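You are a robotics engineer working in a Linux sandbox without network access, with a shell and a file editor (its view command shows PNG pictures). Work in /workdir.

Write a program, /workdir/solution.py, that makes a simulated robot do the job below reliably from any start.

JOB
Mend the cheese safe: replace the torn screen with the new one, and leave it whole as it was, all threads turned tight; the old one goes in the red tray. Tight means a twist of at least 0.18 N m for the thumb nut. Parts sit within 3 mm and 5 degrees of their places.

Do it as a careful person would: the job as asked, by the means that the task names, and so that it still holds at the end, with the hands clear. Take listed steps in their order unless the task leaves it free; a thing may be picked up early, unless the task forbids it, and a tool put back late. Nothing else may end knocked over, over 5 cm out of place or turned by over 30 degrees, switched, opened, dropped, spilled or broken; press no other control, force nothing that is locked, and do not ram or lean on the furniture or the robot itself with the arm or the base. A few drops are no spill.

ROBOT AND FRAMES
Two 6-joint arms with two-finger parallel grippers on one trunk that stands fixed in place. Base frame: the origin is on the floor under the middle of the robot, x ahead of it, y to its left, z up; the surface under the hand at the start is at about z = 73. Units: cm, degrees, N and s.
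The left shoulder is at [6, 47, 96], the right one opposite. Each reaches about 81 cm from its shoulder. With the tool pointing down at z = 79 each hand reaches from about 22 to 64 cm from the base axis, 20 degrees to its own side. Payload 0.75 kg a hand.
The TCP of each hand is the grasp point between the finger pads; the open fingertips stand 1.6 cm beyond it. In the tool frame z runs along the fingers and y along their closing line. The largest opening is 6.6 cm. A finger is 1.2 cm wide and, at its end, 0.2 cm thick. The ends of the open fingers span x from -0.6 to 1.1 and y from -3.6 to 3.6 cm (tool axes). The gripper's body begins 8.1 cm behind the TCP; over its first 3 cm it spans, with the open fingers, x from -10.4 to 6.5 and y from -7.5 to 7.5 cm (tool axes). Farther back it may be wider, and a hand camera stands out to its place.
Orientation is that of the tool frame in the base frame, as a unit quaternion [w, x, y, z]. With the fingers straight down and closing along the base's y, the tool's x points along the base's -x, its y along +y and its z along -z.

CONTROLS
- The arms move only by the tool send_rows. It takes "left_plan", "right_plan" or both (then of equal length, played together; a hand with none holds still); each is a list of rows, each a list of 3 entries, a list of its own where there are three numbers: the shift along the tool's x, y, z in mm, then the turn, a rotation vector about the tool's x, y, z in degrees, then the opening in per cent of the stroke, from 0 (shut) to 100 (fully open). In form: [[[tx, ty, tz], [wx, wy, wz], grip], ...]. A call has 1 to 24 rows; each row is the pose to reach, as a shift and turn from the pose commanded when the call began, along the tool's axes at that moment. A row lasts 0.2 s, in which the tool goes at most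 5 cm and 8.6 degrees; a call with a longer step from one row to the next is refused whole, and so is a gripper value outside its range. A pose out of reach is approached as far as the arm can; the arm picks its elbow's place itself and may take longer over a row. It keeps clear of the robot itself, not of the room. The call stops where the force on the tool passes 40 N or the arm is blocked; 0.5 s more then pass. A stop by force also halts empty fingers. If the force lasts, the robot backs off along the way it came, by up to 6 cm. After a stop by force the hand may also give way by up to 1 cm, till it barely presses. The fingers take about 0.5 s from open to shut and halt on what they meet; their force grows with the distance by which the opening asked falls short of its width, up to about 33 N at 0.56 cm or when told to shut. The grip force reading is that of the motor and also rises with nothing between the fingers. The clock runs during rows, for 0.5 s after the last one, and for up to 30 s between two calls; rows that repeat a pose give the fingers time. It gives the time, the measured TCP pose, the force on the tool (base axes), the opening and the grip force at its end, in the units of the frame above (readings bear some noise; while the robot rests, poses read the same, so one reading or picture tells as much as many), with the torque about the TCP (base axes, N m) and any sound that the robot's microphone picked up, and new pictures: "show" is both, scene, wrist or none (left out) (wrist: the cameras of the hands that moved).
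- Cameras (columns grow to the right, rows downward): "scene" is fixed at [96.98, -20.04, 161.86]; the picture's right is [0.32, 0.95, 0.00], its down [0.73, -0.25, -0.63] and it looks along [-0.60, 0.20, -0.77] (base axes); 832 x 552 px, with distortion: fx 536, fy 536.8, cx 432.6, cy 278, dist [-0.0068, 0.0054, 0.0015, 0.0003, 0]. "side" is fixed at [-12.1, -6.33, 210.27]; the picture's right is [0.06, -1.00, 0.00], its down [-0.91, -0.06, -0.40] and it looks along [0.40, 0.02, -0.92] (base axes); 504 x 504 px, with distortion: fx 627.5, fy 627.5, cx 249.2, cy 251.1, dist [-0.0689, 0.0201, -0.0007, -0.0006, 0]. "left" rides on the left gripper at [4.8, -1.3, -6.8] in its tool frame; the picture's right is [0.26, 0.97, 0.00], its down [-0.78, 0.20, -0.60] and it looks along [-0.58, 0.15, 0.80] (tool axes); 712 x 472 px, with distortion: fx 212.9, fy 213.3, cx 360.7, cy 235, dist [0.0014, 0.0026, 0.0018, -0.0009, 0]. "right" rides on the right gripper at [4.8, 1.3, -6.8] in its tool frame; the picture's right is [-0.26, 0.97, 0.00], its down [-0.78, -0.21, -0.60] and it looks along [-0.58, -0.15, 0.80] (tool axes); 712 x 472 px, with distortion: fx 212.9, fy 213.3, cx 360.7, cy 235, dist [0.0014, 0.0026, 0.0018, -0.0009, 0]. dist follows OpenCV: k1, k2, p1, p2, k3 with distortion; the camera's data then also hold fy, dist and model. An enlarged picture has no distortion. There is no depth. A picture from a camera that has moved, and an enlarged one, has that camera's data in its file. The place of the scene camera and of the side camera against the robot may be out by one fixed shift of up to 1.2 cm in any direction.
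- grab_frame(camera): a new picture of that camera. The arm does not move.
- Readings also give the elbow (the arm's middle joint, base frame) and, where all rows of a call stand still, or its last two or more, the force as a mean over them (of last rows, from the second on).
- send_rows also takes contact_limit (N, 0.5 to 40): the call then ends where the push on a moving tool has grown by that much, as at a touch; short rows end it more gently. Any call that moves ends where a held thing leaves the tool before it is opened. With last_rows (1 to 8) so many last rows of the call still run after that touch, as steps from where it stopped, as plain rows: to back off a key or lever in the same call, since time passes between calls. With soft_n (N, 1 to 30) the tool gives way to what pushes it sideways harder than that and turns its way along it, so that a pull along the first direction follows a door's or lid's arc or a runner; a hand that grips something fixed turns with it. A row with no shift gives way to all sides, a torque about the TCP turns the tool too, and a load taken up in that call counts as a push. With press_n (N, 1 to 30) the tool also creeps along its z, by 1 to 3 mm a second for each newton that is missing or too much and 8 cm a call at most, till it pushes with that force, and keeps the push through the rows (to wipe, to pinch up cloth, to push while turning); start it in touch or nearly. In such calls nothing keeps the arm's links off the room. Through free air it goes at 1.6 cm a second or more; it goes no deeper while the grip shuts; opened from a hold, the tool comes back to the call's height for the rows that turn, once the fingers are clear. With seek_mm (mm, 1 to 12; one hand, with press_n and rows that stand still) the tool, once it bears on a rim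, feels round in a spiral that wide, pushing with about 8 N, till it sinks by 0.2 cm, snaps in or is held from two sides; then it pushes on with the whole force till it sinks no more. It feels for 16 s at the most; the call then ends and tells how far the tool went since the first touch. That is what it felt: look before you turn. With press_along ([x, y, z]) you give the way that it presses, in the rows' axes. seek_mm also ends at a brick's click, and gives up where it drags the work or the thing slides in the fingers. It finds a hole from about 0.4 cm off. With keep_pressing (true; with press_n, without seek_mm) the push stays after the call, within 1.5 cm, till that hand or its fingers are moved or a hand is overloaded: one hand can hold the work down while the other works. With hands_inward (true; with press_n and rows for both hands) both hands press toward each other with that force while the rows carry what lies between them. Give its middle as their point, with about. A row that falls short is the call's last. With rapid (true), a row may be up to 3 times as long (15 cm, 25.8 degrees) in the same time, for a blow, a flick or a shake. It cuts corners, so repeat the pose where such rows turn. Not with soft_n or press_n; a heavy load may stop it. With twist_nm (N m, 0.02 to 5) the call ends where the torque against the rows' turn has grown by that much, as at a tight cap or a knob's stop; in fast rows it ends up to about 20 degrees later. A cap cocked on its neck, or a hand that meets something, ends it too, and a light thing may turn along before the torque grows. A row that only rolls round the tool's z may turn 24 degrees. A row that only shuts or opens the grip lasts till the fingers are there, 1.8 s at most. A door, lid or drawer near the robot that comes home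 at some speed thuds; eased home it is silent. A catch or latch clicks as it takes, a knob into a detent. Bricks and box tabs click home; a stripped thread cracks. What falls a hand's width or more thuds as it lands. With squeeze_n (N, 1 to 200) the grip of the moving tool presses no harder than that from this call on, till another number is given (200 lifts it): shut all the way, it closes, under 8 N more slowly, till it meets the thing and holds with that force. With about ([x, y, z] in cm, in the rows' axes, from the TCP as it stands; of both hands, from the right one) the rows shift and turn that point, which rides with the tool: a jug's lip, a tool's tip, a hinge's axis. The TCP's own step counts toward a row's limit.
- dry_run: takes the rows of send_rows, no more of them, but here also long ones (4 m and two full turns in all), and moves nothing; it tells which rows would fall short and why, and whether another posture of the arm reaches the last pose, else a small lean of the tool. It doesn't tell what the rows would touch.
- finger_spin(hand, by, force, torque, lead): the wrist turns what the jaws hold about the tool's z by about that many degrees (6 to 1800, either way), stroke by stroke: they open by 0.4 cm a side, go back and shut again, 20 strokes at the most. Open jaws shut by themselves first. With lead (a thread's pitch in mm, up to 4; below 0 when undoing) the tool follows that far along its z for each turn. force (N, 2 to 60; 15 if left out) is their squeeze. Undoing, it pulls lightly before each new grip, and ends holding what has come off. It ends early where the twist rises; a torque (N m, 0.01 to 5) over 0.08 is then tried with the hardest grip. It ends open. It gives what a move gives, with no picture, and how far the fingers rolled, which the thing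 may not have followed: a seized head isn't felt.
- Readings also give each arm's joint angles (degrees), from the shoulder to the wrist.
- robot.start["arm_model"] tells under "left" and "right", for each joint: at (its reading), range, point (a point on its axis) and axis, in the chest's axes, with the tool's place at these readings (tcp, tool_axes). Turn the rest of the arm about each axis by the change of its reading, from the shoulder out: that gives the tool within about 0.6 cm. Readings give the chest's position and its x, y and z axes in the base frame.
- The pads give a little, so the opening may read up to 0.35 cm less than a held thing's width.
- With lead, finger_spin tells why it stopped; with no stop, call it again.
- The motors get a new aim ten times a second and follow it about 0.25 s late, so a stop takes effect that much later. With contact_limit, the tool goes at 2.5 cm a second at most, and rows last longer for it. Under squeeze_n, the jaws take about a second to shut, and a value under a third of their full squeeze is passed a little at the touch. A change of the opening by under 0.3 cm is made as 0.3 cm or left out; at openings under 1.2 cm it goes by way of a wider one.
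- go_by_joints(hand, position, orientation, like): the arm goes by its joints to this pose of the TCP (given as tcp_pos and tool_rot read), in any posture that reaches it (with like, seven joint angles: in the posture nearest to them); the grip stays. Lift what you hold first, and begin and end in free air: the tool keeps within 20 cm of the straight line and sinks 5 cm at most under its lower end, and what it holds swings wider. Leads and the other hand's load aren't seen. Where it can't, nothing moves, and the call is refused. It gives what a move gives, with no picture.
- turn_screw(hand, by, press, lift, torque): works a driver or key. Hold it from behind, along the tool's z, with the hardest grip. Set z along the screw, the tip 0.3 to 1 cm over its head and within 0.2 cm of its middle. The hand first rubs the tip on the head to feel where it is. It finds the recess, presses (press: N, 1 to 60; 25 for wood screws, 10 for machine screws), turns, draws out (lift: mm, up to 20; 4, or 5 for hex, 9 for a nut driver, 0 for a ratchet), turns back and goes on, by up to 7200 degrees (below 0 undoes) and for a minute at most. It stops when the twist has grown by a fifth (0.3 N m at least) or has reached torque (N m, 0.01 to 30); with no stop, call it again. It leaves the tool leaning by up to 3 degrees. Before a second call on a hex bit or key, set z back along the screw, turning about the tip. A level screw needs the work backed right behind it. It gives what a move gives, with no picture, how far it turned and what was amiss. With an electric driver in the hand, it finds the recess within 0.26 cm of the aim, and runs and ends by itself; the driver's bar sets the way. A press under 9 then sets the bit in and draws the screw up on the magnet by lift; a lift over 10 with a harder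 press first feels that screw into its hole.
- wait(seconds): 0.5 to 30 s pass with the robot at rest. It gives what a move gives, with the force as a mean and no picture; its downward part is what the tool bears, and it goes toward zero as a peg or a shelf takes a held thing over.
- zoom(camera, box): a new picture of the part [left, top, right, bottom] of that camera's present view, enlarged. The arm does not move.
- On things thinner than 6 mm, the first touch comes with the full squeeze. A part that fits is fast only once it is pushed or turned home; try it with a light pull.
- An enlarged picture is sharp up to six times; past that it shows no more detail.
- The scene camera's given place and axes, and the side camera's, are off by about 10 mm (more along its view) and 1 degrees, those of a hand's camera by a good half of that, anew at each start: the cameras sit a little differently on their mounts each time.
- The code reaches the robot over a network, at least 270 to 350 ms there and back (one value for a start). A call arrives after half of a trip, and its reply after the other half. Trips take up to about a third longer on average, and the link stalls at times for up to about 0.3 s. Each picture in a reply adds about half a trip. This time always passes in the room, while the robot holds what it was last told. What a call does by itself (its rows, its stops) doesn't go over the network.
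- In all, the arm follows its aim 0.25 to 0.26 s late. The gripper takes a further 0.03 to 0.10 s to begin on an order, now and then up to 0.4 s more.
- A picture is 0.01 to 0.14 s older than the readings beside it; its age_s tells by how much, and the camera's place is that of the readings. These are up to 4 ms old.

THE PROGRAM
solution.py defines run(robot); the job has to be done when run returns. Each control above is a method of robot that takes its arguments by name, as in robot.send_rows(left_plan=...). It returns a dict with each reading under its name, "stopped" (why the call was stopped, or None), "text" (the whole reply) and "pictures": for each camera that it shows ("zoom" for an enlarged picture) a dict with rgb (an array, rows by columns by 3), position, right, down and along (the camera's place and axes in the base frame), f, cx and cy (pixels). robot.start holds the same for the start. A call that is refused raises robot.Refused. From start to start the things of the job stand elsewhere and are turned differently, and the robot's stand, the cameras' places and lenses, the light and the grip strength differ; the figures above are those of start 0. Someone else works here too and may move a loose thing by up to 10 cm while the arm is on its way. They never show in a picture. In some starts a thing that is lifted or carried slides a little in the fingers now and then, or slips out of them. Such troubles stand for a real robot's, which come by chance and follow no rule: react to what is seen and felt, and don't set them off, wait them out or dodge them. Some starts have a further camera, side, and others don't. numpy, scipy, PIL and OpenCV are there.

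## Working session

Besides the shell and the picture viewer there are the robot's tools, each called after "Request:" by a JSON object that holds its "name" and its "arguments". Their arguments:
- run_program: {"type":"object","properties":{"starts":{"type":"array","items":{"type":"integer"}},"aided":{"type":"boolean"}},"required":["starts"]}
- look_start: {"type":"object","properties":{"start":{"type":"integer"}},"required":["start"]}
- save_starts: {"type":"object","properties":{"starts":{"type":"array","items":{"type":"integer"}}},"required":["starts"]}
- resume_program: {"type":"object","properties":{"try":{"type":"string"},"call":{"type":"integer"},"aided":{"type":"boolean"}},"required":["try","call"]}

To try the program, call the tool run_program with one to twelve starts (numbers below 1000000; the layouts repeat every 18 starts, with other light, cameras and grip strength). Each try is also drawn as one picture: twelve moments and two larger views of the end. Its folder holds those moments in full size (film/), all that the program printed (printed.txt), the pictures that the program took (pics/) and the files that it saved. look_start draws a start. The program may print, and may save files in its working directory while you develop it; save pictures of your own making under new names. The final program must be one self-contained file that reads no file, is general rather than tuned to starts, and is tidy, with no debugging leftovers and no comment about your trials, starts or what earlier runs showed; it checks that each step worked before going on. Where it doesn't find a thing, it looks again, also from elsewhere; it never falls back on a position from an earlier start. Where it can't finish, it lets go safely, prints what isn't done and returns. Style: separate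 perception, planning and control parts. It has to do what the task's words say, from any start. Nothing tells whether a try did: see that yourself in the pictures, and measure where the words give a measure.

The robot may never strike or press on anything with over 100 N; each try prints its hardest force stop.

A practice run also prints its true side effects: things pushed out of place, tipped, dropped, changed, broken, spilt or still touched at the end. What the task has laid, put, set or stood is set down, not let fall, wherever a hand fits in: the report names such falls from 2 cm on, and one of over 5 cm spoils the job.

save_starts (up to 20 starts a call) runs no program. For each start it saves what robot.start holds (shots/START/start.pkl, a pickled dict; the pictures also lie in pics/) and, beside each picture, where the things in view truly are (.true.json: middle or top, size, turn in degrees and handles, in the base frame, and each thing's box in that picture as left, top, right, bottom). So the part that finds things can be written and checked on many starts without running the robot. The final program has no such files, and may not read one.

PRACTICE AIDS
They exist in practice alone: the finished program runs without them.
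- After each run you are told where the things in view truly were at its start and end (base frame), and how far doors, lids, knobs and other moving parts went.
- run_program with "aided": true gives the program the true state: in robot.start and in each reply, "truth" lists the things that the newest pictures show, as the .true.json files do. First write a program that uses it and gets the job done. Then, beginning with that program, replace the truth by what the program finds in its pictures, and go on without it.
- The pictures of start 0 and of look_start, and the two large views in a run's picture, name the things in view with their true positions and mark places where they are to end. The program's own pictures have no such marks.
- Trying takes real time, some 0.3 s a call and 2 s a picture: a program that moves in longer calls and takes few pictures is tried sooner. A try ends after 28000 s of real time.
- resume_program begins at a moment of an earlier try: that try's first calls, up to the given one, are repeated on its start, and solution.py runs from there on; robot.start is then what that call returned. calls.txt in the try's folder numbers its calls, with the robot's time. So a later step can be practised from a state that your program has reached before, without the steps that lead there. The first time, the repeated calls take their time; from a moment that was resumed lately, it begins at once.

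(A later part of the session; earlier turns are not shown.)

```bash
cd /workdir && cat src/e_search.py && cat src/i_job.py
```

```text
# ======================================================================== perception: searching the table

GRID = np.stack(np.meshgrid(np.arange(0.0, 101), np.arange(-85.0, 86), indexing="ij"), -1)
AHEAD = GRID[..., 0] > 18


def cells_at(height):
    return np.dstack([GRID, np.full(GRID.shape[:2], height)])


def seen_from_above(picture, camera, height):
    """A picture's colours over the grid at some height; black where it shows nothing."""
    points = apply(inv(camera), cells_at(height))
    pixels = picture.project(points)
    return picture.colours(pixels) * (picture.inside(pixels, 1) & (points[..., 2] > 2))[..., None]


def tint(rgb):
    return (rgb + 3) / (rgb.sum(-1, keepdims=True) + 9)


class Survey:
    """A picture laid over the table, for finding things by their colours and for finding free room."""

    def __init__(self, world, picture, sought=None):
        self.picture, self.camera = picture, world.pose(picture.camera + " camera")
        self.height = world.pose("table")[2, 3]
        self.known = [part for name, thing in world.things.items() if thing.shape.solids and world.root(name) != sought
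                      for part in moved(thing.shape.bulk, world.pose(name))]
        middle = seen_from_above(picture, self.camera, self.height)[40:80, 45:125].reshape(-1, 3)
        middle = middle[~is_black(middle)]
        self.table = np.median(middle, 0) if len(middle) > 200 else np.zeros(3)

    def is_table(self, rgb):
        shade = rgb.sum(-1) / (self.table.sum() + 1)
        return (norm(tint(rgb) - tint(self.table), axis=-1) < 0.022) & (shade > 0.45) & (shade < 1.6)

    def mask(self, colour, height):
        """Where the grid shows a colour at some height, apart from the things that are known."""
        rgb = seen_from_above(self.picture, self.camera, self.height + height)
        if colour == "pale":
            shown = is_white(rgb) & ~self.is_table(rgb)
        else:
            shown = self.is_table(rgb) if colour == "table" else COLOURS[colour](rgb)
        shown[shown] = ~hidden(self.known, self.camera[:3, 3], cells_at(self.height + height)[shown])
        return np.float32(shown)

    def best_place(self, shape, allowed, level):
        """The score and the place, at some level over the table, at which a thing's marks fit best."""
        masks = {key: self.mask(key[0], level + key[1]) for key in {(colour, z) for _, _, z, colour, _ in shape.marks}}
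        masks = {key: np.pad(cv2.GaussianBlur(mask, (0, 0), 0.6), 16) for key, mask in masks.items()}
        found = []
        for yaw in range(-90, 90, 5):
            score = np.zeros(GRID.shape[:2], np.float32)
            for x, y, z, colour, weight in shape.marks:
                row, column = np.round(rot_z(yaw)[:2, :2] @ (x, y) + 16).astype(int)
                score += weight * masks[colour, z][row:row + len(score), column:column + score.shape[1]]
            cell = np.unravel_index(np.argmax(score * allowed), score.shape)
            found.append((float(score[cell]), frame(rot_z(yaw), (*GRID[cell], level))))
        return max(found, key=lambda place: place[0])


def likely_places(surveys, shape, areas):
    """Where the pictures show a thing in the areas given for some levels, the place with the most support first."""
    found = [survey.best_place(shape, area, level) for survey in surveys for level, area in areas.items()]

    def support(place):
        return place[0] ** 3 + sum(score ** 3 for score, pose in found if norm(pose[:3, 3] - place[1][:3, 3]) < 6)

    places = []
    for score, pose in sorted(found, key=support, reverse=True):
        if score > 0.25 and all(norm(pose[:3, 3] - other[:3, 3]) > 5 for other in places):
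            places.append(pose)
    return places


def near(point, distance):
    return norm(GRID - point[:2], axis=-1) < distance


def bare_table(surveys):
    """For each cell of the grid, how far it is from the nearest one not seen to be bare table."""
    bare = np.uint8(np.max([survey.mask("table", 0) for survey in surveys], 0))
    bare = cv2.morphologyEx(bare, cv2.MORPH_CLOSE, np.ones((2, 2), np.uint8))
    return cv2.distanceTransform(np.pad(bare, 1), cv2.DIST_L2, 5)[1:-1, 1:-1]


def inland(bare):
    """For each cell of the grid, how far it is from the table's edge."""
    top = cv2.fillConvexPoly(np.zeros(bare.shape, np.uint8), cv2.convexHull(cv2.findNonZero(np.uint8(bare > 2.5))), 1)
    return cv2.distanceTransform(np.pad(top, 1), cv2.DIST_L2, 5)[1:-1, 1:-1]


def tear_area(world, picture, slot):
    """How much of a tear's red-brown rim a picture shows in the mesh of one of the safe's slots, in square cm."""
    cells = np.stack(np.meshgrid(0, np.arange(-4.8, 4.9, 0.1), np.arange(2.0, 11, 0.1)), -1)[:, 0]
    pixels = picture.project(apply(world.within(picture.camera + " camera", "safe") @ SLOTS[slot], cells))
    r, g, b = np.moveaxis(picture.colours(pixels), -1, 0)
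    redder = cv2.morphologyEx(np.log((r + 8) / (g + 8)), cv2.MORPH_TOPHAT, np.ones((11, 11), np.uint8))
    return 0.01 * ((redder > 0.12) & (r > 1.05 * g) & (g > 1.04 * b) & (r > 30) & picture.inside(pixels)).sum()


# ======================================================================== the job

# One turn of a seated nut: the twist at each step, and whether the jaws rode over the knurl of a nut that stood still.
Nip = namedtuple("Nip", "twists slipped")


class Job(Crew):
    """The steps of the mending, in their order. Each can be taken up again from wherever it was broken off."""
    TOUR = [(0, 20, 0, 16), (35, 25, 60, 14), (0, 10, 130, 13), (-35, 25, 0, 14), (0, 15, -70, 13),
            (0, 15, -130, 13), (0, 35, 0, 15)]
    NUTS = ("first nut", "second nut")
    TIGHT, FIRM = 0.18, 0.5
    FALLEN = (2, 2, 0.6, 8, 8, 12)

    def __init__(self, robot):
        super().__init__(robot)
        self.slot, self.studs, self.lost = None, {}, {}
        self.undone, self.nips = dict.fromkeys(self.NUTS, 0.0), {nut: [] for nut in self.NUTS}

    def steps(self):
        first, second = self.NUTS
        return [("find the safe", self.find_safe), ("find the new screen and the tray", self.find_rest),
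                ("take off the first nut", self.take_off, first), ("take off the second nut", self.take_off, second),
                ("take off the roof", self.take_off_roof), ("pull out the torn screen", self.pull_screen),
                ("lay the torn screen in the tray", self.lay_screen), ("put in the new screen", self.put_in_screen),
                ("put the roof back", self.put_on_roof),
                ("screw the second nut back on", self.screw_on, second),
                ("screw the first nut back on", self.screw_on, first), ("draw the hands clear", self.retire)]

    def mend(self):
        """Do the steps, as far as they can be done. Returns the titles of those that were not."""
        steps, undone = self.steps(), []
        for index, (title, step, *args) in enumerate(steps):
            try:
                self.attempt(step, *args)
            except Exception as trouble:
                print(f"Could not {title}: {trouble}.")
                self.let_go()
                if (step not in (self.lay_screen, self.screw_on) or self.parent("torn screen") == "safe"
                        or any(arm.loaded for arm in self.arms.values())):
                    return undone + [title for title, *_ in steps[index:]]
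                undone.append(title)
        return undone

    def parent(self, name):
        return self.world.things[name].parent

    # -------------------------------------------------------------------- setbacks

    def attempt(self, step, *args):
        """Do a step; after a setback, get clear, find what has gone astray and do it again."""
        for tries_left in range(4, -1, -1):
            try:
                for name in list(self.lost):
                    self.find_again(name)
                return step(*args)
            except Trouble as trouble:
                NOTE("SETBACK", repr(trouble))
                self.take_stock(trouble)
                if not tries_left:
                    raise

    def take_stock(self, trouble):
        """Note what has slipped from a hand or has been moved, and get the hands clear."""
        world, reply = self.world, self.robot.wait(seconds=0.5)
        self.plan.setbacks += 1
        if isinstance(trouble, Moved) and self.parent(trouble.name) not in OTHER:
            self.lost.update({name: world.pose(name) for name in (world.root(trouble.name), trouble.name)})
        for side, arm in self.arms.items():
            arm.take_in(reply)
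            if arm.empty or not arm.loaded:
                arm.loaded = False
                for name in world.held(side):
                    self.lost[name] = world.pose(name)
                    world.put(name, "table", self.AWAY, np.zeros(6))
        for side in OTHER:
            with suppress(Trouble):
                self.withdraw(side)

    def seats(self, name):
        """The places in other things where a part may sit."""
        if name in self.studs:
            return [("safe", self.studs[name] @ shift(z=THREAD))]
        if name == "roof":
            return [("safe", ROOF_SEAT)]
        if name in ("torn screen", "new screen"):
            return [("safe", SLOTS[self.slot])] + [("holder", HOLDER_SLOT)] * (name == "new screen")
        return []

    def sits(self, name, parent, seat):
        """Whether two views show a part in a seat."""
        world = self.world
        world.put(name, parent, seat, (0.1, 0.1, 0.3, 1, 1, 0.3))
        seen = [world.observe(picture, name, search=True) for picture in islice(self.views(name), 2)]
        x, y, z = (inv(seat) @ world.within(parent, name))[:3, 3]
        return bool(seen) and all(seen) and max(abs(x), abs(y), z) < 0.45

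    def find_again(self, name):
        """Find a thing that has been moved or has slipped from a hand."""
        world, last = self.world, self.lost[name]
        seats = [(parent, seat) for parent, seat in self.seats(name)
                 if norm((world.pose(parent) @ seat - last)[:2, 3]) < 12]
        if name == "holder":
            world.forget("new screen")
            self.find_holder(near(last[:3, 3], 30))
        elif not any(self.sits(name, *seat) for seat in seats):
            self.find_near(name, inv(world.pose("table")) @ last)
        NOTE("found", name, self.parent(name), step_of(world.pose(name)), tilt(world.pose(name)))
        del self.lost[name]

    def find_near(self, name, last):
        """Search round a thing's last pose over the table. A part may also have fallen on the safe."""
        world, shape = self.world, self.world.shape(name)
        areas, spread, level = {0: near(last[:3, 3], 45)}, on_table(2, 5), 0
        if name not in ("safe", "tray"):
            areas[ROOF_TOP], spread = near(world.pose("safe")[:3, 3], 10), self.FALLEN
            level = world.ground(last[:3, 3], name)
        roofed = name == "safe" and "roof" in world.things and self.parent("roof") == "safe"
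        try:
            self.find(name, ROOFED_SAFE if roofed else shape, areas, spread, [footing(last, shape, level)])
        finally:
            world.reshape(name, shape)
        pose = world.within("table", name)
        if shape is NUT:
            pose = levelled(pose) if tilt(pose) < 20 else pose
        elif shape is not SCREEN:
            pose = pose @ frame(rot_z(90 * round((heading(last[:3, 0]) - heading(pose[:3, 0])) / 90)))
        world.put(name, "table", pose, np.divide(spread, 10), pivot=footing(pose, shape, pose[2, 3]))

    def let_go(self):
        """Put down what the hands hold and draw them clear, as far as that can be done."""
        self.lost.clear()
        for side in OTHER:
            for name in self.world.held(side):
                with suppress(Trouble):
                    self.park(name)
        for side in OTHER:
            with suppress(Trouble):
                self.retire(side)

    # -------------------------------------------------------------------- looking round

    def find_safe(self):
        """Find the safe, and learn the arms' and cameras' errors by looking at it from many sides."""
        world = self.world
        self.find("safe", SHUT_SAFE, {0: AHEAD})
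        for side in self.plan.by_distance(world.pose("safe")[:3, 3]):
            self.retire(OTHER[side])
            for index, (swing, lean, roll, distance) in enumerate(self.TOUR):
                middle = apply(world.pose("safe"), (0, 0, ROOF_TOP))
                picture = self.regard(side, middle, distance, bearings=[self.plan.bearing(side, middle) + swing],
                                      leans=range(lean, 58, 3), rolls=[roll])
                if picture:
                    if index == 0:
                        world.balance(picture)
                    if index in (0, 3):
                        world.observe(picture, side)
                    if not world.observe(picture, "safe", search=index < 3):
                        self.confirm(picture, "safe")
        self.retire()
        for camera in set(world.cameras) - set(OTHER):
            picture = self.look(camera)
            world.observe(picture, "safe", search=True)
            world.balance(picture)
        world.reshape("safe", ROOFED_SAFE)
        self.studs = dict(zip(self.NUTS, sorted(STUDS, key=lambda stud: -min(
            norm((world.pose("safe") @ stud)[:3, 3] - arm.shoulder) for arm in world.arms.values()))))
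        for nut, stud in self.studs.items():
            world.put(nut, "safe", stud, (0.08, 0.08, 0.02, 0, 0, 0), NUT)

    def find_holder(self, area):
        self.find("holder", FULL_HOLDER, {0: area})
        self.world.reshape("holder", HOLDER)
        self.world.put("new screen", "holder", HOLDER_SLOT, (0.1, 0.1, 0.05, 0, 1.5, 0.3), SCREEN)

    def find_rest(self):
        """Find the new screen and the tray, and set aside some of the bare table for the roof."""
        world = self.world
        area = AHEAD & ~near(world.pose("safe")[:3, 3], 11)
        world.forget("new screen")
        self.find_holder(area)
        self.find("tray", TRAY, {0: area})
        self.retire()
        for camera in set(world.cameras) - set(OTHER):
            picture = self.look(camera)
            for name in ("tray", "holder", "new screen"):
                world.observe(picture, name, search=name != "new screen")
        self.plan.bare = bare_table(self.survey())
        world.put("roof", "safe", ROOF_SEAT, np.zeros(6), ROOF)
        hold = self.plan.upright_hold(knob_grip, "roof", self.roof_parking, self.NUTS)
        world.forget("roof")
        if hold is None:
            raise Trouble("there is no room on the table for the roof")
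        place = inv(world.pose("table")) @ hold[-1]
        world.put("room for the roof", "table", place, np.zeros(6), Shape([], ROOF.bulk, []))

    # -------------------------------------------------------------------- loose parts

    def take(self, name, grip, goal, width):
        """Take a round part in a grip that can bring it to a goal. Returns the hand and the goal's place."""
< truncated lines 303-385 >
...long its thread."""
        arm, pace = self.arms[plan.side], 8 if plan.lean else 20
        self.swing(nut, plan, first)
        stray = self.homeward(nut, home) - press * UP
        poses = [shift(*stray * min(1, 3 * share) + UP * PITCH * share * (last - first) / 360)
                 @ self.on_nut(nut, plan, first + share * (last - first))
                 for share in np.linspace(0, 1, int(abs(last - first) / pace) + 2)[1:]]
        commands = [arm.command] + arm.commands_for(poses, 1.2 * pace)
        arm.send(commands + commands[-1:], [0.0] * (len(commands) + 1), False, rapid=True, **guard)
        NOTE("stroke", nut, round(self.height(nut), 2), stray, arm.twist, arm.reading("force"), arm.opening)
        if arm.opening < NUT_WIDTH / 2:
            raise Moved(nut)

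    def take_off(self, nut):
        world = self.world
        if self.parent(nut) == "safe":
            plan = self.begin_strokes(nut)
            arm, home = self.arms[plan.side], world.pose(nut)[:3, 3]
            while self.undone[nut] < THREAD + 0.3 * PITCH or self.height(nut) < THREAD / 2:
                if self.undone[nut] > 3 * THREAD:
                    raise Trouble(f"the {nut} does not come loose")
                self.stroke(nut, plan, plan.yaws[0], plan.yaws[-1], home)
                self.undone[nut] += PITCH * np.ptp(plan.yaws) / 360
            self.undone[nut] = THREAD - PITCH
            self.swing(nut, plan, np.median(plan.yaws))
            self.grasp(plan.side, nut, NUT_WIDTH)
            arm.draw_up(1.8, 0.3)
            arm.go(self.plan.overhead(plan.side, arm.pose, arm.pose[2, 3] + 3), 1.0)
            self.end_strokes(plan)
        if self.parent(nut) in OTHER:
            self.park(nut)
        if world.ground(world.pose(nut)[:3, 3], nut) > 0:
            self.stand_up(nut)

    def put_on(self, nut):
        world, stud = self.world, nut + " stud"

        def goal(side, grip, spare):
            top = world.pose(stud)[:3, 3] + (0, 0, THREAD)
            yaws = self.plan.bearing(side, top) - heading(-grip[:3, 0]) + np.array([0, -20, 20, -40, 40])
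            return self.plan.setting(side, grip, [frame(rot_z(yaw), top) for yaw in yaws], 2.5, [nut, stud], spare)

        if self.parent(nut) != "safe":
            world.put(stud, "safe", self.studs[nut], (0.1, 0.1, 0, 0, 0, 0), STUD)
            side, place = self.take(nut, nut_grip, goal, NUT_WIDTH)
            turn = (inv(world.pose("safe")) @ place)[:3, :3]

            def over_stud(height):
                return frame(turn, apply(world.within("safe", stud), (0, 0, height)))

            self.present(side, nut, over_stud(STUD_TOP - ROOF_TOP))
            self.fit_in(side, nut, over_stud(STUD_TOP - ROOF_TOP), NUT_FITTING)
            self.push_home(side, nut, over_stud(THREAD))
            self.arms[side].open_to(4.2)
            world.put(nut, "safe", unturned(over_stud(THREAD)), (0.08, 0.08, 0.1, 0, 0, 0))
            self.arms[side].rise(4, 1.0)
            if not world.observe(self.look(side), nut):
                raise Moved(nut)
        world.forget(stud)

    def nip(self, nut, plan, home, friction):
        """Turn a seated nut on in small steps with the hardest grip, till that slips."""
        arm, first, twists, openings = self.arms[plan.side], plan.yaws[-1], [], []
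        self.swing(nut, plan, first)
        arm.shut()
        steer = shift(*self.homeward(nut, home))
        for yaw in first - np.arange(5, min(np.ptp(plan.yaws), 46), 5):
            arm.send(arm.commands_for([steer @ self.on_nut(nut, plan, yaw)]) * 2, free=False)
            twists.append((arm.twist - friction) / np.cos(np.radians(plan.lean)))
            openings.append(arm.opening)
            past_peak = twists[-1] < max(twists) - 0.1 > 0.1 or openings[-1] < max(openings) - 0.1
            if past_peak or sum(twist > self.FIRM for twist in twists) == 2:
                break
        NOTE("nip", nut, self.height(nut), friction, np.array(twists), plan.lean, np.ptp(openings))
        return Nip(twists, np.ptp(openings) > 0.015)

    def is_tight(self, nut):
        """Whether a nut has held against the hardest grip often enough. One reading of the twist is too unsure."""
        twists = np.array([twist for nip in self.nips[nut] for twist in nip.twists])
        slips = sum(nip.slipped for nip in self.nips[nut])
        return sum(twists > self.FIRM) >= 4 or slips >= (3 if sum(twists > self.TIGHT + 0.01) >= 16 else 10)

    def run_down(self, nut, plan, home, frictions):
        """Turn a nut on by one stroke. Returns whether it met its seat; if not, the stroke tells of the friction."""
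        arm, press = self.arms[plan.side], 0.3 * (self.height(nut) > THREAD - 1.5 * PITCH)
        try:
            self.stroke(nut, plan, plan.yaws[-1], plan.yaws[0], home, press, twist_nm=0.12)
        except Stopped:
            if "torque" not in arm.reply["stopped"]:
                raise
            self.steady(plan)
            return True
        if arm.twist > np.median(frictions) + 0.1 and self.height(nut) < 2 * PITCH:
            return True
        frictions.append(arm.twist)
        return False

    def screw_on(self, nut):
        """Put a nut on, run it down and make it tight."""
        self.put_on(nut)
        plan = self.begin_strokes(nut)
        home, frictions, nips = self.world.pose(nut)[:3, 3], [0.17], self.nips[nut]
        while not self.is_tight(nut):
            if len(frictions) * np.ptp(plan.yaws) > 720 * THREAD / PITCH or len(nips) > 27:
                raise Trouble(f"the {nut} does not get tight")
            seated = nips and (nips[-1].slipped or max(nips[-1].twists) > self.TIGHT / 2)
            if seated or self.run_down(nut, plan, home, frictions):
                nips.append(self.nip(nut, plan, home, np.median(frictions)))
        self.swing(nut, plan, np.median(plan.yaws))
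        self.arms[plan.side].rise(4, 1.0)
        self.end_strokes(plan)
        if self.height(nut) > THREAD / 2:
            raise Trouble(f"the {nut} has seized above the roof")

    # -------------------------------------------------------------------- roof

    def roof_parking(self, side, grip, _):
        return self.plan.parking(side, "roof", grip)

    def move_roof(self):
        """Bring the roof to a handy place on the table."""
        side, place = self.take("roof", knob_grip, self.roof_parking, KNOB_WIDTH)
        self.world.belief.loosen("safe", on_table(0.2, 1))
        self.set_down(side, "roof", place)
        self.confirm(self.look(side), "roof")

    def take_off_roof(self):
        world = self.world
        if "roof" not in world.things:
            world.forget("room for the roof")
            world.put("roof", "safe", ROOF_SEAT, (0.05, 0.05, 0.01, 0, 0, 0.3), ROOF)
            world.reshape("safe", open_safe())
        if self.parent("roof") in OTHER:
            self.park("roof")
        if self.parent("roof") == "safe" or world.ground(world.pose("roof")[:3, 3], "roof") > 0:
            self.move_roof()

    def put_on_roof(self):
        world = self.world

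        def goal(side, grip, spare):
            bearing = self.plan.bearing(side, world.pose("safe")[:3, 3])
            places = [world.pose("safe") @ ROOF_SEAT @ frame(rot_z(turn)) for turn in (0, 180)]
            places.sort(key=lambda place: abs(wrap(heading(-(place @ grip)[:3, 0]) - bearing)))
            return self.plan.setting(side, grip, places, 3.5, ["roof"], spare)

        if self.parent("roof") != "safe":
            side, place = self.take("roof", knob_grip, goal, KNOB_WIDTH)
            seat = ROOF_SEAT @ frame(rot_z(180 * round(heading((inv(world.pose("safe")) @ place)[:3, 0]) / 180)))
            mouth = shift(z=STUD_TOP - POST_TOP) @ seat
            self.present(side, "roof", mouth)
            self.fit_in(side, "roof", mouth, ROOF_FITTING)
            self.push_home(side, "roof", seat)
            self.arms[side].open_to(4.6)
            world.put("roof", "safe", seat, (0.1, 0.1, 0.1, 0.5, 0.5, 0.5))
            self.arms[side].rise(3, 1.0)
            self.confirm(self.look(side), "roof")
            NOTE("seated", step_of(inv(seat) @ world.within("safe", "roof")))
        world.forget("roof")
        world.reshape("safe", ROOFED_SAFE)
        world.belief.loosen("safe", on_table(0.15, 0.6))

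    # -------------------------------------------------------------------- screens

    def find_tear(self):
        """Look at the screens, the nearest first, till one shows a tear from two sides."""
        world = self.world
        for slot in sorted(range(4), key=lambda slot: (world.pose("safe") @ SLOTS[slot])[0, 3]):
            areas = []
            for swing in ((-25, 25), (-10, 10), (-40, 0))[self.plan.setbacks % 3]:
                mesh = world.pose("safe") @ SLOTS[slot] @ shift(z=8)
                facing = heading(mesh[:3, 0] * np.sign(mesh[0, 0] + 1e-6))
                for side in self.plan.by_distance(mesh[:3, 3]):
                    self.retire(OTHER[side])
                    picture = self.regard(side, mesh[:3, 3], 15, bearings=[facing + swing, facing + 180 + swing],
                                          leans=(25, 15, 35, 45))
                    if picture:
                        self.confirm(picture, "safe")
                        areas.append(tear_area(world, picture, slot))
                        break
            NOTE("tear", slot, np.array(areas))
            if areas and min(areas) > 1:
                return slot
        raise Trouble("no screen shows a tear")

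    def pull_screen(self):
        world, name = self.world, "torn screen"
        if self.slot is None:
            self.slot = self.find_tear()
            world.reshape("safe", open_safe(self.slot))
            world.put(name, "safe", SLOTS[self.slot], (0.04, 0.04, 0.03, 0, 0, 0), SCREEN)
        if self.parent(name) != "safe":
            return
        for side in self.plan.by_distance(world.pose("tray")[:3, 3])[::-1]:
            grip = self.plan.screen_hold(side, [self.plan.slot_stand(self.slot)])
            if grip is not None:
                break
        else:
            raise Trouble("neither hand can pull the torn screen out")
        self.draw_out(side, name, grip, SCREEN_LIFT)

    def draw_out(self, side, name, grip, height):
        """Take a standing screen by its top bar and draw it up out of its grooves."""
        self.retire(OTHER[side])
        self.approach(side, name, lambda pose: pose @ grip, 3.0)
        self.grasp(side, name, SCREEN_THICK)
        self.arms[side].draw_up(height, 0.7 if height > 5 else 0.5)
        self.feel(side, name)

    def pass_over(self, name, grips):
        """Pass a screen from the hand that holds it to the other, which takes it in one of some grips."""
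        world, giver = self.world, self.arms[self.parent(name)]
        taker = self.arms[OTHER[giver.side]]
        place, grip = self.plan.handover(giver.side, world.within(name, giver.side), grips)
        self.retire(taker.side)
        self.travel(giver.side, self.holding(giver.side, name, place))
        self.feel(giver.side, name)
        taker.open_to(4.0)
        self.travel(taker.side, world.pose(name) @ grip @ shift(z=-7))
        world.track_held(name, [self.look(side) for side in (giver.side, taker.side, "scene")])
        for depth in (3, 0):
            taker.go(world.pose(name) @ grip @ shift(z=-depth), 1.0)
            world.observe(self.look(taker.side), name)
        taker.settle(world.pose(name) @ grip, 0.15, 0.15, 3)
        self.grasp(taker.side, name, SCREEN_THICK)
        giver.open_to(4.0)
        giver.go(giver.pose @ shift(z=-5), 1.0)
        self.retire(giver.side)
        if grip[2, 3] < 3:
            world.hold(name, taker.side, world.within(taker.side, name) @ UPSIDE_DOWN, World.IN_HAND)

    def ready(self, name, use, grips):
        """Pass a screen between the hands till `use` has a plan for a hand and its grip. Returns hand and plan.

        `grips` gives the grips in which a hand may take it over.
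        """
        if self.parent(name) not in OTHER:
            raise Trouble(f"the {name} has fallen flat, so that the fingers cannot get hold of it")
        for _ in range(4):
            side = self.parent(name)
            self.feel(side, name)
            plan = use(side, self.world.within(name, side))
            if plan is not None:
                return side, plan
            self.pass_over(name, grips(OTHER[side]))
        raise Trouble(f"no grip on the {name} will do")

    def in_tray(self, name):
        middle = apply(self.world.within("tray", name), (0, 0, SCREEN_TALL / 2))
        return self.parent(name) == "table" and abs(middle).max() < 3

    def lay_screen(self):
        world, name = self.world, "torn screen"
        self.pull_screen()
        if self.in_tray(name):
            return
        for _ in range(2):
            side, (entry, path) = self.ready(name, self.plan.laying, lambda _: SIDE_GRIPS)
            self.retire(OTHER[side])
            self.travel(side, entry[0])
            self.confirm(self.look(side), "tray")
        arm = self.arms[side]
        for pose, pace in zip(entry[1:], (1.0, 0.5, 0.3)):
            arm.go(pose, pace, free=pace == 1.0)
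        arm.open_to(4.0)
        self.lost[name] = world.pose("tray") @ ON_ITS_BACK
        world.put(name, "table", self.AWAY, np.zeros(6))
        arm.follow(path, free=False)
        self.find_again(name)
        if not self.in_tray(name):
            raise Trouble("the torn screen has missed the tray")

    def put_in_screen(self):
        world, name = self.world, "new screen"

        def grips(taker):
            best, grip = self.plan.entry_hold(self.slot, name, (taker, OTHER[taker]))
            return [grip, UPSIDE_DOWN @ grip] if best == taker else SIDE_GRIPS

        if self.parent(name) == "holder":
            side, grip = self.plan.entry_hold(self.slot, name, self.plan.by_distance(world.pose(name)[:3, 3]))
            NOTE("hold", side, step_of(grip))
            self.draw_out(side, name, grip, 3)
            self.withdraw(side)
        if self.parent(name) != "safe":
            side, end = self.ready(name, partial(self.plan.entry, self.slot), grips)
            mouth = shift(z=POST_TOP - end[2, 3]) @ end
            self.present(side, name, mouth, 2.0)
            self.fit_in(side, name, mouth, SCREEN_FITTING)
            self.push_home(side, name, end)
            self.arms[side].open_to(2.5)
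            seat = shift(z=SLOTS[self.slot][2, 3] - end[2, 3]) @ end
            world.put(name, "safe", seat, (0.05, 0.05, 0.4, 0, 0, 0))
            self.arms[side].rise(5, 1.0)
            self.confirm(self.look(side), name)
            NOTE("seated", step_of(inv(seat) @ world.within("safe", name)))
        world.forget(name)
        world.reshape("safe", open_safe())


def run(robot):
    undone = Job(robot).mend()
    print("Not done: " + "; ".join(undone) + "." if undone else "The cheese safe is mended.")
```

```bash
cd /workdir && ls runs/041_start230/dbg_* | awk -F_ '{print $3,$4}' | awk '$1>=470' | tr '\n' ' '; ls runs/041_start230 | grep -v dbg_; cat dev/harness.py; cat dev/t45.py
```

```text
0471 right.jpg 0473 right.jpg 0475 right.jpg 0480 right.jpg 0482 right.jpg 0492 left.jpg 0495 right.jpg 0504 right.jpg 0506 right.jpg 0508 right.jpg 0510 right.jpg 0519 right.jpg 0521 right.jpg 0524 left.jpg 0526 left.jpg 0530 right.jpg 0540 right.jpg 0543 left.jpg 0552 right.jpg 0554 right.jpg 0556 right.jpg 0565 right.jpg 0567 right.jpg 0569 right.jpg 0571 right.jpg 0574 right.jpg 0576 right.jpg 0586 right.jpg 0589 left.jpg 0598 right.jpg 0600 right.jpg 0603 right.jpg 0606 right.jpg 0609 left.jpg 0611 left.jpg 0620 right.jpg 0622 right.jpg 0624 right.jpg 0626 right.jpg 0629 right.jpg 0631 right.jpg 0641 right.jpg 0644 left.jpg 0653 right.jpg 0655 right.jpg 0657 right.jpg 0660 right.jpg 0662 right.jpg 0664 right.jpg 0674 right.jpg 0676 right.jpg 0678 right.jpg calls.txt
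ck_0.pkl
ck_1.pkl
ck_2.pkl
ck_3.pkl
ck_4.pkl
ck_5.pkl
ck_6.pkl
ck_7.pkl
ck_8.pkl
ck_9.pkl
film
film.png
log.txt
ops.pkl
picidx.txt
pics
printed.txt
solution.py
"development only: logging, checkpoints, truth"
import core,time,os,pickle,copy,sys,traceback,re
from core import *
LOG=open('log.txt','a',buffering=1)
def log(*a): print(*a,file=LOG)
CUR={}
class Tap:
    "counts calls and keeps the newest truth"
    def __init__(s,robot):
        s._r=robot; s.start=robot.start; s.Refused=robot.Refused; s.n=0; s.truth=robot.start.get('truth'); s.t=robot.start.get('time_s',0); s.t0=time.time(); CUR['robot']=s
    def __getattr__(s,name):
        if name.startswith('_'): raise AttributeError(name)
        f=getattr(s._r,name)
        def call(**kw):
            s.n+=1; r=f(**kw)
            if r.get('truth'): s.truth=r['truth']
            s.t=r.get('time_s',s.t)
            for c in r.get('pictures') or {}: open('picidx.txt','a').write(f'{s.n} {c}\n')
            extra={k:v for k,v in r.items() if not k.startswith(('left','right','chest','stopped in')) and k not in('stops so far','text','truth','pictures','time_s','arm_model','taken') and v and name!='zoom'}
            if extra: log(f'  !! call {s.n} {name}',extra)
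            return r
        return call
    def __reduce__(s): return (type(None),())
    def tr(s,*names): return ' '.join(f"[{t['name']} {t.get('centre')} {t.get('yaw')} {t.get('tilt')}]" for t in s.truth or [] if t['name'] in names)
last=[None]; SAVE=[True]
def _trace(*a): last[0]=a
def _seen(p,n,f,st,su):
    k=getattr(p,'k',None) or CUR['robot'].n; p.k=k
    log(f'     see {k} {p.camera} {n} {f.share:.2f} {f.count} {st} chi {su:.1f}')
    if SAVE[0]:
        a=last[0]; pts=a[2].points
        p.dbg=draw(p,apply(f.pose,pts),a[3],im=getattr(p,'dbg',None))
        cv2.imwrite(f'dbg_{k:04d}_{p.camera}.jpg',p.dbg[...,::-1])
def _note(*a):
    r=CUR['robot']
    if a[0] in('hover','ends') and r.truth and 'world' in CUR:
        W=CUR['world']; h=[n for sd in OTHER for n in W.held(sd)][0]; tn={'roof':'safe roof','new screen':'new screen'}.get(h,'thumb nut'); mid={'roof':2,'new screen':6.45}.get(h,.8)
        sf=get(r.truth,'cheese safe'); bel=apply(W.pose(h),(0,0,mid))-apply(W.pose('safe'),(0,0,8.8))
        if sf and get(r.truth,tn): a+=('visionerr',min((bel-(np.array(t['centre'])-sf[0]['centre']) for t in get(r.truth,tn)),key=norm))
    log(f'n{r.n} t{r.t}',*[round(float(x),2) if isinstance(x,float) else x for x in a])
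core.TRACE=_trace; core.SEEN=_seen; core.NOTE=NOTE=_note
def rep(A,tag=''):
    log(f"{tag} n{A.robot.n} t{A.robot.t} P{A.pose[:3,3]} F{A.reading('force')} Tq{A.reading('wrist_torque')} o{A.opening} g{A.reading('grip_force')} q{A.joints}")
OPS=[None]; DEPTH=[0]
def _rec(cls,name):
    f=getattr(cls,name)
    def g(s,*a,**k):
        top=DEPTH[0]==0 and OPS[0] is not None and s in (CUR.get('world'),getattr(CUR.get('world'),'belief',None))
        DEPTH[0]+=1
        try: r=f(s,*a,**k)
        finally: DEPTH[0]-=1
        if top:
            R=CUR['robot']; b=a
            if name=='picture': r.k=R.n; b=(a[0],R.n)
            elif a and isinstance(a[0],Picture): b=(a[0].k,)+a[1:]
            elif name in('track_held','choose'): b=(a[0],[p.k for p in a[1]])+a[2:]
            P_(OPS[0]).dump((name,b,k,dict(CUR['world'].openings),R.n,R.truth if name=='picture' else None)); OPS[0].flush()
        return r
    setattr(cls,name,g)
for _n in 'put hold reshape forget moved_to picture balance observe track_held choose recheck'.split(): _rec(World,_n)
_rec(Belief,'loosen')
def record(job):
    CUR['world']=job.world; OPS[0]=open('ops.pkl','wb'); P_(OPS[0]).dump(job.world)
def replay(run,hook=None,last=1e9,ck=None):
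    f=open(f'/workdir/runs/{run}/ops.pkl','rb'); W=U_(f).load(); P=pics(run); got={}; n0=-1
    if ck is not None: n0,job=load(f'{run}/ck_{ck}'); W=job.world
    class R: n=0; t=0; truth=None
    CUR['robot']=R
    while True:
        try: name,a,k,W.openings,R.n,th=U_(f).load()
        except EOFError: return W
        if R.n>last: return W
        if R.n<n0 or R.n==n0 and not (name=='put' and 'stud' in a[0]): continue
        if name=='picture': R.truth=th; got={a[1]:W.picture(a[0],P[a[1]][1]()),**dict(list(got.items())[:5])}; got[a[1]].k=a[1]; r=got[a[1]]
        elif name=='track_held' and isinstance(a[0],int): a=(a[1],[a[0]]); r=W.track_held(a[0],[got[a[1][0]]])
        elif name in('track_held','choose'): r=getattr(W,name)(a[0],[got[i] for i in a[1]],*a[2:],**k)
        elif name in('balance','observe','recheck'): r=getattr(W,name)(got[a[0]],*a[1:],**k)
        else: r=getattr(W.belief if name=='loosen' else W,name)(*a,**k)
        if hook: hook(W,R,name,a,r)
class P_(pickle.Pickler):
    def persistent_id(s,o):
        if isinstance(o,Shape):
            for k,v in vars(core).items():
                if v is o: return k
            for e in (None,0,1,2,3):
                if o.marks and (o is open_safe(e) or o is open_safe()): return f'open_safe({e})' if o is open_safe(e) else 'open_safe()'
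class OldThing(tuple):
    def __new__(c,*a): return Thing(a[0],a[1],np.eye(4),a[2]) if len(a)==3 else Thing(*a)
class U_(pickle.Unpickler):
    def find_class(s,m,n): return OldThing if n=='Thing' else super().find_class(m,n)
    def persistent_load(s,k): return eval(k,vars(core))
def ck(name,job):
    with open(f'ck_{name}.pkl','wb') as f: P_(f).dump((job.robot.n,job))
    log('ck',name,job.robot.n)
def load(path):
    n,job=U_(open('/workdir/runs/'+path+'.pkl','rb')).load(); vars(job.plan).setdefault('setbacks',0); vars(job).setdefault("watchers",[]); vars(job).setdefault("nips",{n:[] for n in job.NUTS}); return n,job
def unck(robot,path):
    robot.n,job=load(path); job.robot=robot
    for a in job.arms.values(): a.robot=robot
    record(job)
    return job
def state(job):
    W=job.world
    return ' '.join(f"[{n} {W.pose(n)[:3,3]} {heading(W.pose(n)[:3,0]):.0f}]" for n in W.things if W.shape(n).solids and 'stud' not in n)
def play(job,first=0,last=99):
    r=job.robot
    for k,(title,step,*args) in enumerate(job.steps()):
        if not first<=k<=last: continue
        log(f'== {k} {title} n{r.n} t{r.t} real {time.time()-r.t0:.0f}'); ck(str(k),job)
        try: job.attempt(step,*args) if hasattr(job,'attempt') else step(*args)
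        except Exception as e:
            log(traceback.format_exc()); print('FAILED',k,title,repr(e)); return False
        log('   believe',state(job))
        if r.truth: log('   truth',' '.join(f"[{t['name']} {t.get('centre')} {t.get('yaw')} {t.get('tilt')}]" for t in r.truth if t['name'] not in('fly screen','scrap tray')))
    log(f'== end n{r.n} t{r.t} real {time.time()-r.t0:.0f}'); ck('end',job); return True

def pics(run):
    "call number -> (camera, loader)"
    idx=[l.split() for l in open(f'/workdir/runs/{run}/picidx.txt')]; fs=sorted(glob.glob(f'/workdir/runs/{run}/pics/*.png'),key=lambda f:int(os.path.basename(f).split('_')[0]))[-len(idx):]
    return {int(n):(c,lambda f=f,c=c:loadpic(run,int(os.path.basename(f).split('_')[0]),c)) for (n,c),f in zip(idx,fs)}
def auto(robot,last=99):
    "a fresh try, or the checkpoint that matches a resumed one"
    r=Tap(robot); t=robot.start['time_s']
    if not t:
        job=Job(r); record(job); return play(job,0,last)
    best=None
    for f in sorted(glob.glob('/workdir/runs/*/log.txt')):
        for l in open(f):
            m=re.match(r'== (\w+) .*n(\d+) t([\d.]+) real',l)
            if m and abs(float(m[3])-t)<1.5:
                path=f.split('/')[-2]+'/ck_'+m[1]
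                try: j=load(path)[1]
                except Exception as e: log(path,repr(e)); continue
                d=max(norm(j.arms[s].reading('tcp_pos')-robot.start[s+'_tcp_pos']) for s in OTHER); log(path,d)
                if d<1.2 and (not best or d<best[2]+.02): best=path,m[1],d
    log('resume',best); job=unck(r,best[0]); return play(job,int(best[1]),last)

def which_start(robot):
    def far(s):
        st=pickle.load(open(s+'/start.pkl','rb'))
        return norm(np.subtract(st['pictures']['scene']['position'],robot.start['pictures']['scene']['position']))+norm(np.subtract(st['left_tcp_pos'],robot.start['left_tcp_pos']))
    s=min(glob.glob('/workdir/shots/*'),key=far); return int(s.split('/')[-1]) if far(s)<.5 else None
def inject(name,skip,share):
    "practice only: let go of a carried thing part way along its (skip+1)-th route"
    travel=Crew.travel; n=[skip]
    def t(s,side,pose):
        if name in s.world.held(side) and norm(pose[:3,3]-s.arms[side].pose[:3,3])>8:
            n[0]-=1
            if n[0]==-1:
                arm=s.arms[side]; path=s.plan.route(side,pose); arm.follow(path[:max(1,int(len(path)*share))])
                log('INJECT drop',name,s.world.pose(name)[:3,3]); arm.loaded=False
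                arm.send([arm.command]*4,[100.]*4,free=False); arm.shut(); arm.loaded=True
                raise Stopped('injected drop')
        return travel(s,side,pose)
    Crew.travel=t
def trial(robot,faults={},noside=()):
    s=which_start(robot); log('start',s)
    if s in noside: robot.start['pictures'].pop('side',None)
    if s in faults: inject(*faults[s])
    return auto(robot)
"replay one step, drawing overlays into /tmp/ov and logging"
import sys,os; sys.path.insert(0,'/workdir/dev'); os.makedirs('/tmp/ov',exist_ok=True); os.chdir('/tmp/ov'); os.system('rm -f /tmp/ov/*')
from harness import *
replay(sys.argv[1],last=int(sys.argv[3]),ck=sys.argv[2])
```

```bash
cd /workdir && awk '$1>=470 && $1<=520' runs/041_start230/picidx.txt | tr '\n' ' '; echo; grep -n "n47[0-9] \|see 4[7-9][0-9]\|see 5[01][0-9]\|SETBACK\|call 47" runs/041_start230/log.txt | cut -c1-200 | head -60; ls runs/041_start230/pics/*_scene.png | tail -18 | tr '\n' ' '
```

```text
471 right 473 right 475 right 480 right 482 right 485 scene 486 right 487 left 488 side 490 left 492 left 495 right 498 scene 499 right 500 left 501 side 504 right 506 right 508 right 510 right 513 scene 514 right 515 left 516 side 519 right 
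585:     see 471 right second nut 1.00 84 [-0.03 -0.   -0.01 -0.02  0.02  0.  ] chi 0.0
586:n472 t1109.1 grasp second nut right 2.46 33.6
587:     see 473 right second nut 1.00 75 [ 0.05  0.02  0.03 -0.16  0.2   0.06] chi 0.2
588:     see 475 right second nut 0.95 69 [ 0.    0.    0.    0.   -0.03  0.01] chi 0.0
589:  !! call 477 send_rows {'stopped': 'stopped in row 5 (right hand): the held thing left the tool; the commanded pose is now the measured one', 'heard': 'thud'}
590:n477 t1117.0 SETBACK Stopped('the right arm stopped in row 5 (right hand): the held thing left the tool; the commanded pose is now the measured one')
591:     see 480 right second nut 0.53 16 [ 2.87 -1.57  0.6   0.07  3.08  0.57] chi 3.8
592:     see 480 right second nut 0.37 17 [-1.2  -0.95 -0.04  1.74  6.14  0.08] chi 1.2
593:     see 480 right second nut 0.49 19 [-0.33 -1.24  1.   -3.56  2.21  0.8 ] chi 1.0
594:     see 480 right second nut 0.40 18 [ 0.09 -0.2   0.74  0.68 -3.93  0.04] chi 0.4
595:     see 480 right second nut 0.51 23 [ 0.14  0.38 -0.03 11.5   6.39  0.32] chi 1.7
596:     see 480 right second nut 0.47 14 [-0.68 -0.88 -2.84 -0.4  -3.85 -0.79] chi 3.9
597:     see 480 right second nut 0.42 16 [ 0.32  1.16 -1.05  6.77 -2.64 -0.15] chi 1.2
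598:     see 480 right second nut 0.46 22 [-0.44  1.34 -0.06 16.58  5.71 -0.42] chi 3.0
599:     see 480 right second nut 0.50 23 [ 0.16  0.51  0.24 14.05 -1.41  0.05] chi 1.5
600:     see 480 right second nut 0.46 21 [-0.09  0.56  1.74  5.06 -0.33 -0.02] chi 1.0
601:     see 480 right second nut 0.41 19 [ 2.57 -1.92  3.21  4.59 -2.08 -1.2 ] chi 6.2
602:     see 480 right second nut 0.46 21 [ 0.43 -2.12  0.03  0.53  1.79 -0.4 ] chi 1.5
603:     see 480 right second nut 0.50 15 [-1.14 -3.41 -1.52  3.64  3.72 -0.3 ] chi 4.5
604:     see 480 right second nut 0.40 12 [ 0.35 -0.03  0.29 -2.9  -0.74 -0.37] chi 0.2
605:     see 480 right second nut 0.43 13 [-1.34  1.12 -1.19  4.78  2.98 -2.55] chi 1.5
606:     see 480 right second nut 0.46 16 [-0.01  0.19  0.41  1.54  0.3  -0.71] chi 0.3
607:     see 480 right second nut 0.50 23 [ 0.77  2.43  1.06  3.79 -4.11 -3.6 ] chi 2.5
608:     see 480 right second nut 0.61 23 [ 0.38 -0.16 -0.01 14.92 -4.87 -5.28] chi 2.7
609:     see 480 right second nut 0.00 0 [-0. -0.  0.  0. -0. -0.] chi 0.0
610:     see 480 right second nut 0.00 0 [-0.  0. -0.  0.  0.  0.] chi 0.0
611:     see 480 right second nut 0.00 0 [-0. -0. -0. -0.  0.  0.] chi 0.0
612:     see 480 right second nut 0.61 11 [-0.27 -2.98 -9.03  0.5   4.08  1.14] chi 23.3
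613:     see 480 right second nut 0.30 7 [-0.26  4.05 -8.36  5.7  -7.76 -1.4 ] chi 22.2
614:     see 480 right second nut 0.00 0 [-0.  0. -0. -0. -0. -0.] chi 0.0
615:     see 480 right second nut 0.00 0 [-0.  0. -0. -0. -0. -0.] chi 0.0
616:     see 480 right second nut 0.00 0 [-0. -0. -0.  0. -0.  0.] chi 0.0
617:     see 480 right second nut 0.00 0 [-0. -0. -0.  0. -0.  0.] chi 0.0
618:     see 480 right second nut 0.00 0 [-0. -0. -0. -0.  0.  0.] chi 0.0
619:     see 480 right second nut 0.00 0 [-0. -0. -0.  0. -0. -0.] chi 0.0
620:     see 480 right second nut 0.00 0 [-0.  0. -0. -0. -0.  0.] chi 0.0
621:     see 480 right second nut 0.00 0 [-0.  0. -0. -0. -0.  0.] chi 0.0
622:     see 480 right second nut 0.00 0 [ 0.  0.  0. -0. -0.  0.] chi 0.0
623:     see 480 right second nut 0.00 0 [ 0.  0.  0. -0.  0. -0.] chi 0.0
624:     see 480 right second nut 0.00 0 [ 0. -0.  0.  0.  0.  0.] chi 0.0
625:     see 480 right second nut 0.00 0 [ 0. -0.  0.  0. -0. -0.] chi 0.0
626:     see 480 right second nut 0.00 0 [-0. -0. -0.  0. -0.  0.] chi 0.0
627:     see 482 right second nut 0.14 4 [ 0.92 -0.07 -0.36 -0.48 -2.53  0.34] chi 5.0
628:     see 482 right second nut 0.22 17 [ 0.61 -3.88 -0.15  2.99 -1.36  0.21] chi 4.1
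629:     see 482 right second nut 0.26 12 [-1.15 -2.69  0.25  2.62  0.54  0.22] chi 2.5
630:     see 482 right second nut 0.38 26 [ 0.07 -2.68  0.37  0.35  0.76  1.1 ] chi 1.8
631:     see 482 right second nut 0.35 28 [ 0.17 -2.9  -0.97 14.51 -6.32  1.21] chi 4.8
632:     see 482 right second nut 0.33 15 [ 0.27 -0.07 -3.13  7.38 -2.53 -0.15] chi 3.0
633:     see 482 right second nut 0.40 19 [ 0.09  1.51 -2.4  -6.71 -2.49 -0.47] chi 2.4
634:     see 482 right second nut 0.36 17 [-0.03  3.23 -0.77  9.07 -1.8  -1.06] chi 3.1
635:     see 482 right second nut 0.26 12 [ 0.18  2.08  1.84 -4.58  1.24 -0.55] chi 2.3
636:     see 482 right second nut 0.31 22 [ 0.46  0.72  3.13  3.98  8.43 -0.19] chi 4.4
637:     see 482 right second nut 0.38 27 [ 0.2  -2.24  2.64  0.28 17.59  0.35] chi 8.1
638:     see 482 right second nut 0.30 17 [-0.05 -3.32 -0.1   3.04 -2.24 -0.08] chi 2.9
639:     see 482 right second nut 0.26 15 [-1.14 -2.1  -1.53  0.64 -1.37  0.54] chi 2.2
640:     see 482 right second nut 0.33 24 [-1.97 -0.   -2.57 -2.61  2.6   0.8 ] chi 3.4
641:     see 482 right second nut 0.44 31 [-1.48  1.78 -1.87  4.92  5.21 -2.4 ] chi 3.2
642:     see 482 right second nut 0.26 19 [-0.54  2.53 -0.79 -0.37  0.32 -0.91] chi 1.9
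643:     see 482 right second nut 0.32 23 [ 1.37  2.11  0.87 -0.71  0.31 -0.25] chi 2.0
644:     see 482 right second nut 0.41 24 [ 2.27  0.23  2.24 -0.91  1.04  0.14] chi 2.6
runs/041_start230/pics/336_scene.png runs/041_start230/pics/349_scene.png runs/041_start230/pics/354_scene.png runs/041_start230/pics/382_scene.png runs/041_start230/pics/385_scene.png runs/041_start230/pics/388_scene.png runs/041_start230/pics/533_scene.png runs/041_start230/pics/546_scene.png runs/041_start230/pics/562_scene.png runs/041_start230/pics/582_scene.png runs/041_start230/pics/596_scene.png runs/041_start230/pics/609_scene.png runs/041_start230/pics/629_scene.png runs/041_start230/pics/643_scene.png runs/041_start230/pics/666_scene.png runs/041_start230/pics/685_scene.png runs/041_start230/pics/699_scene.png runs/041_start230/pics/720_scene.png 
```

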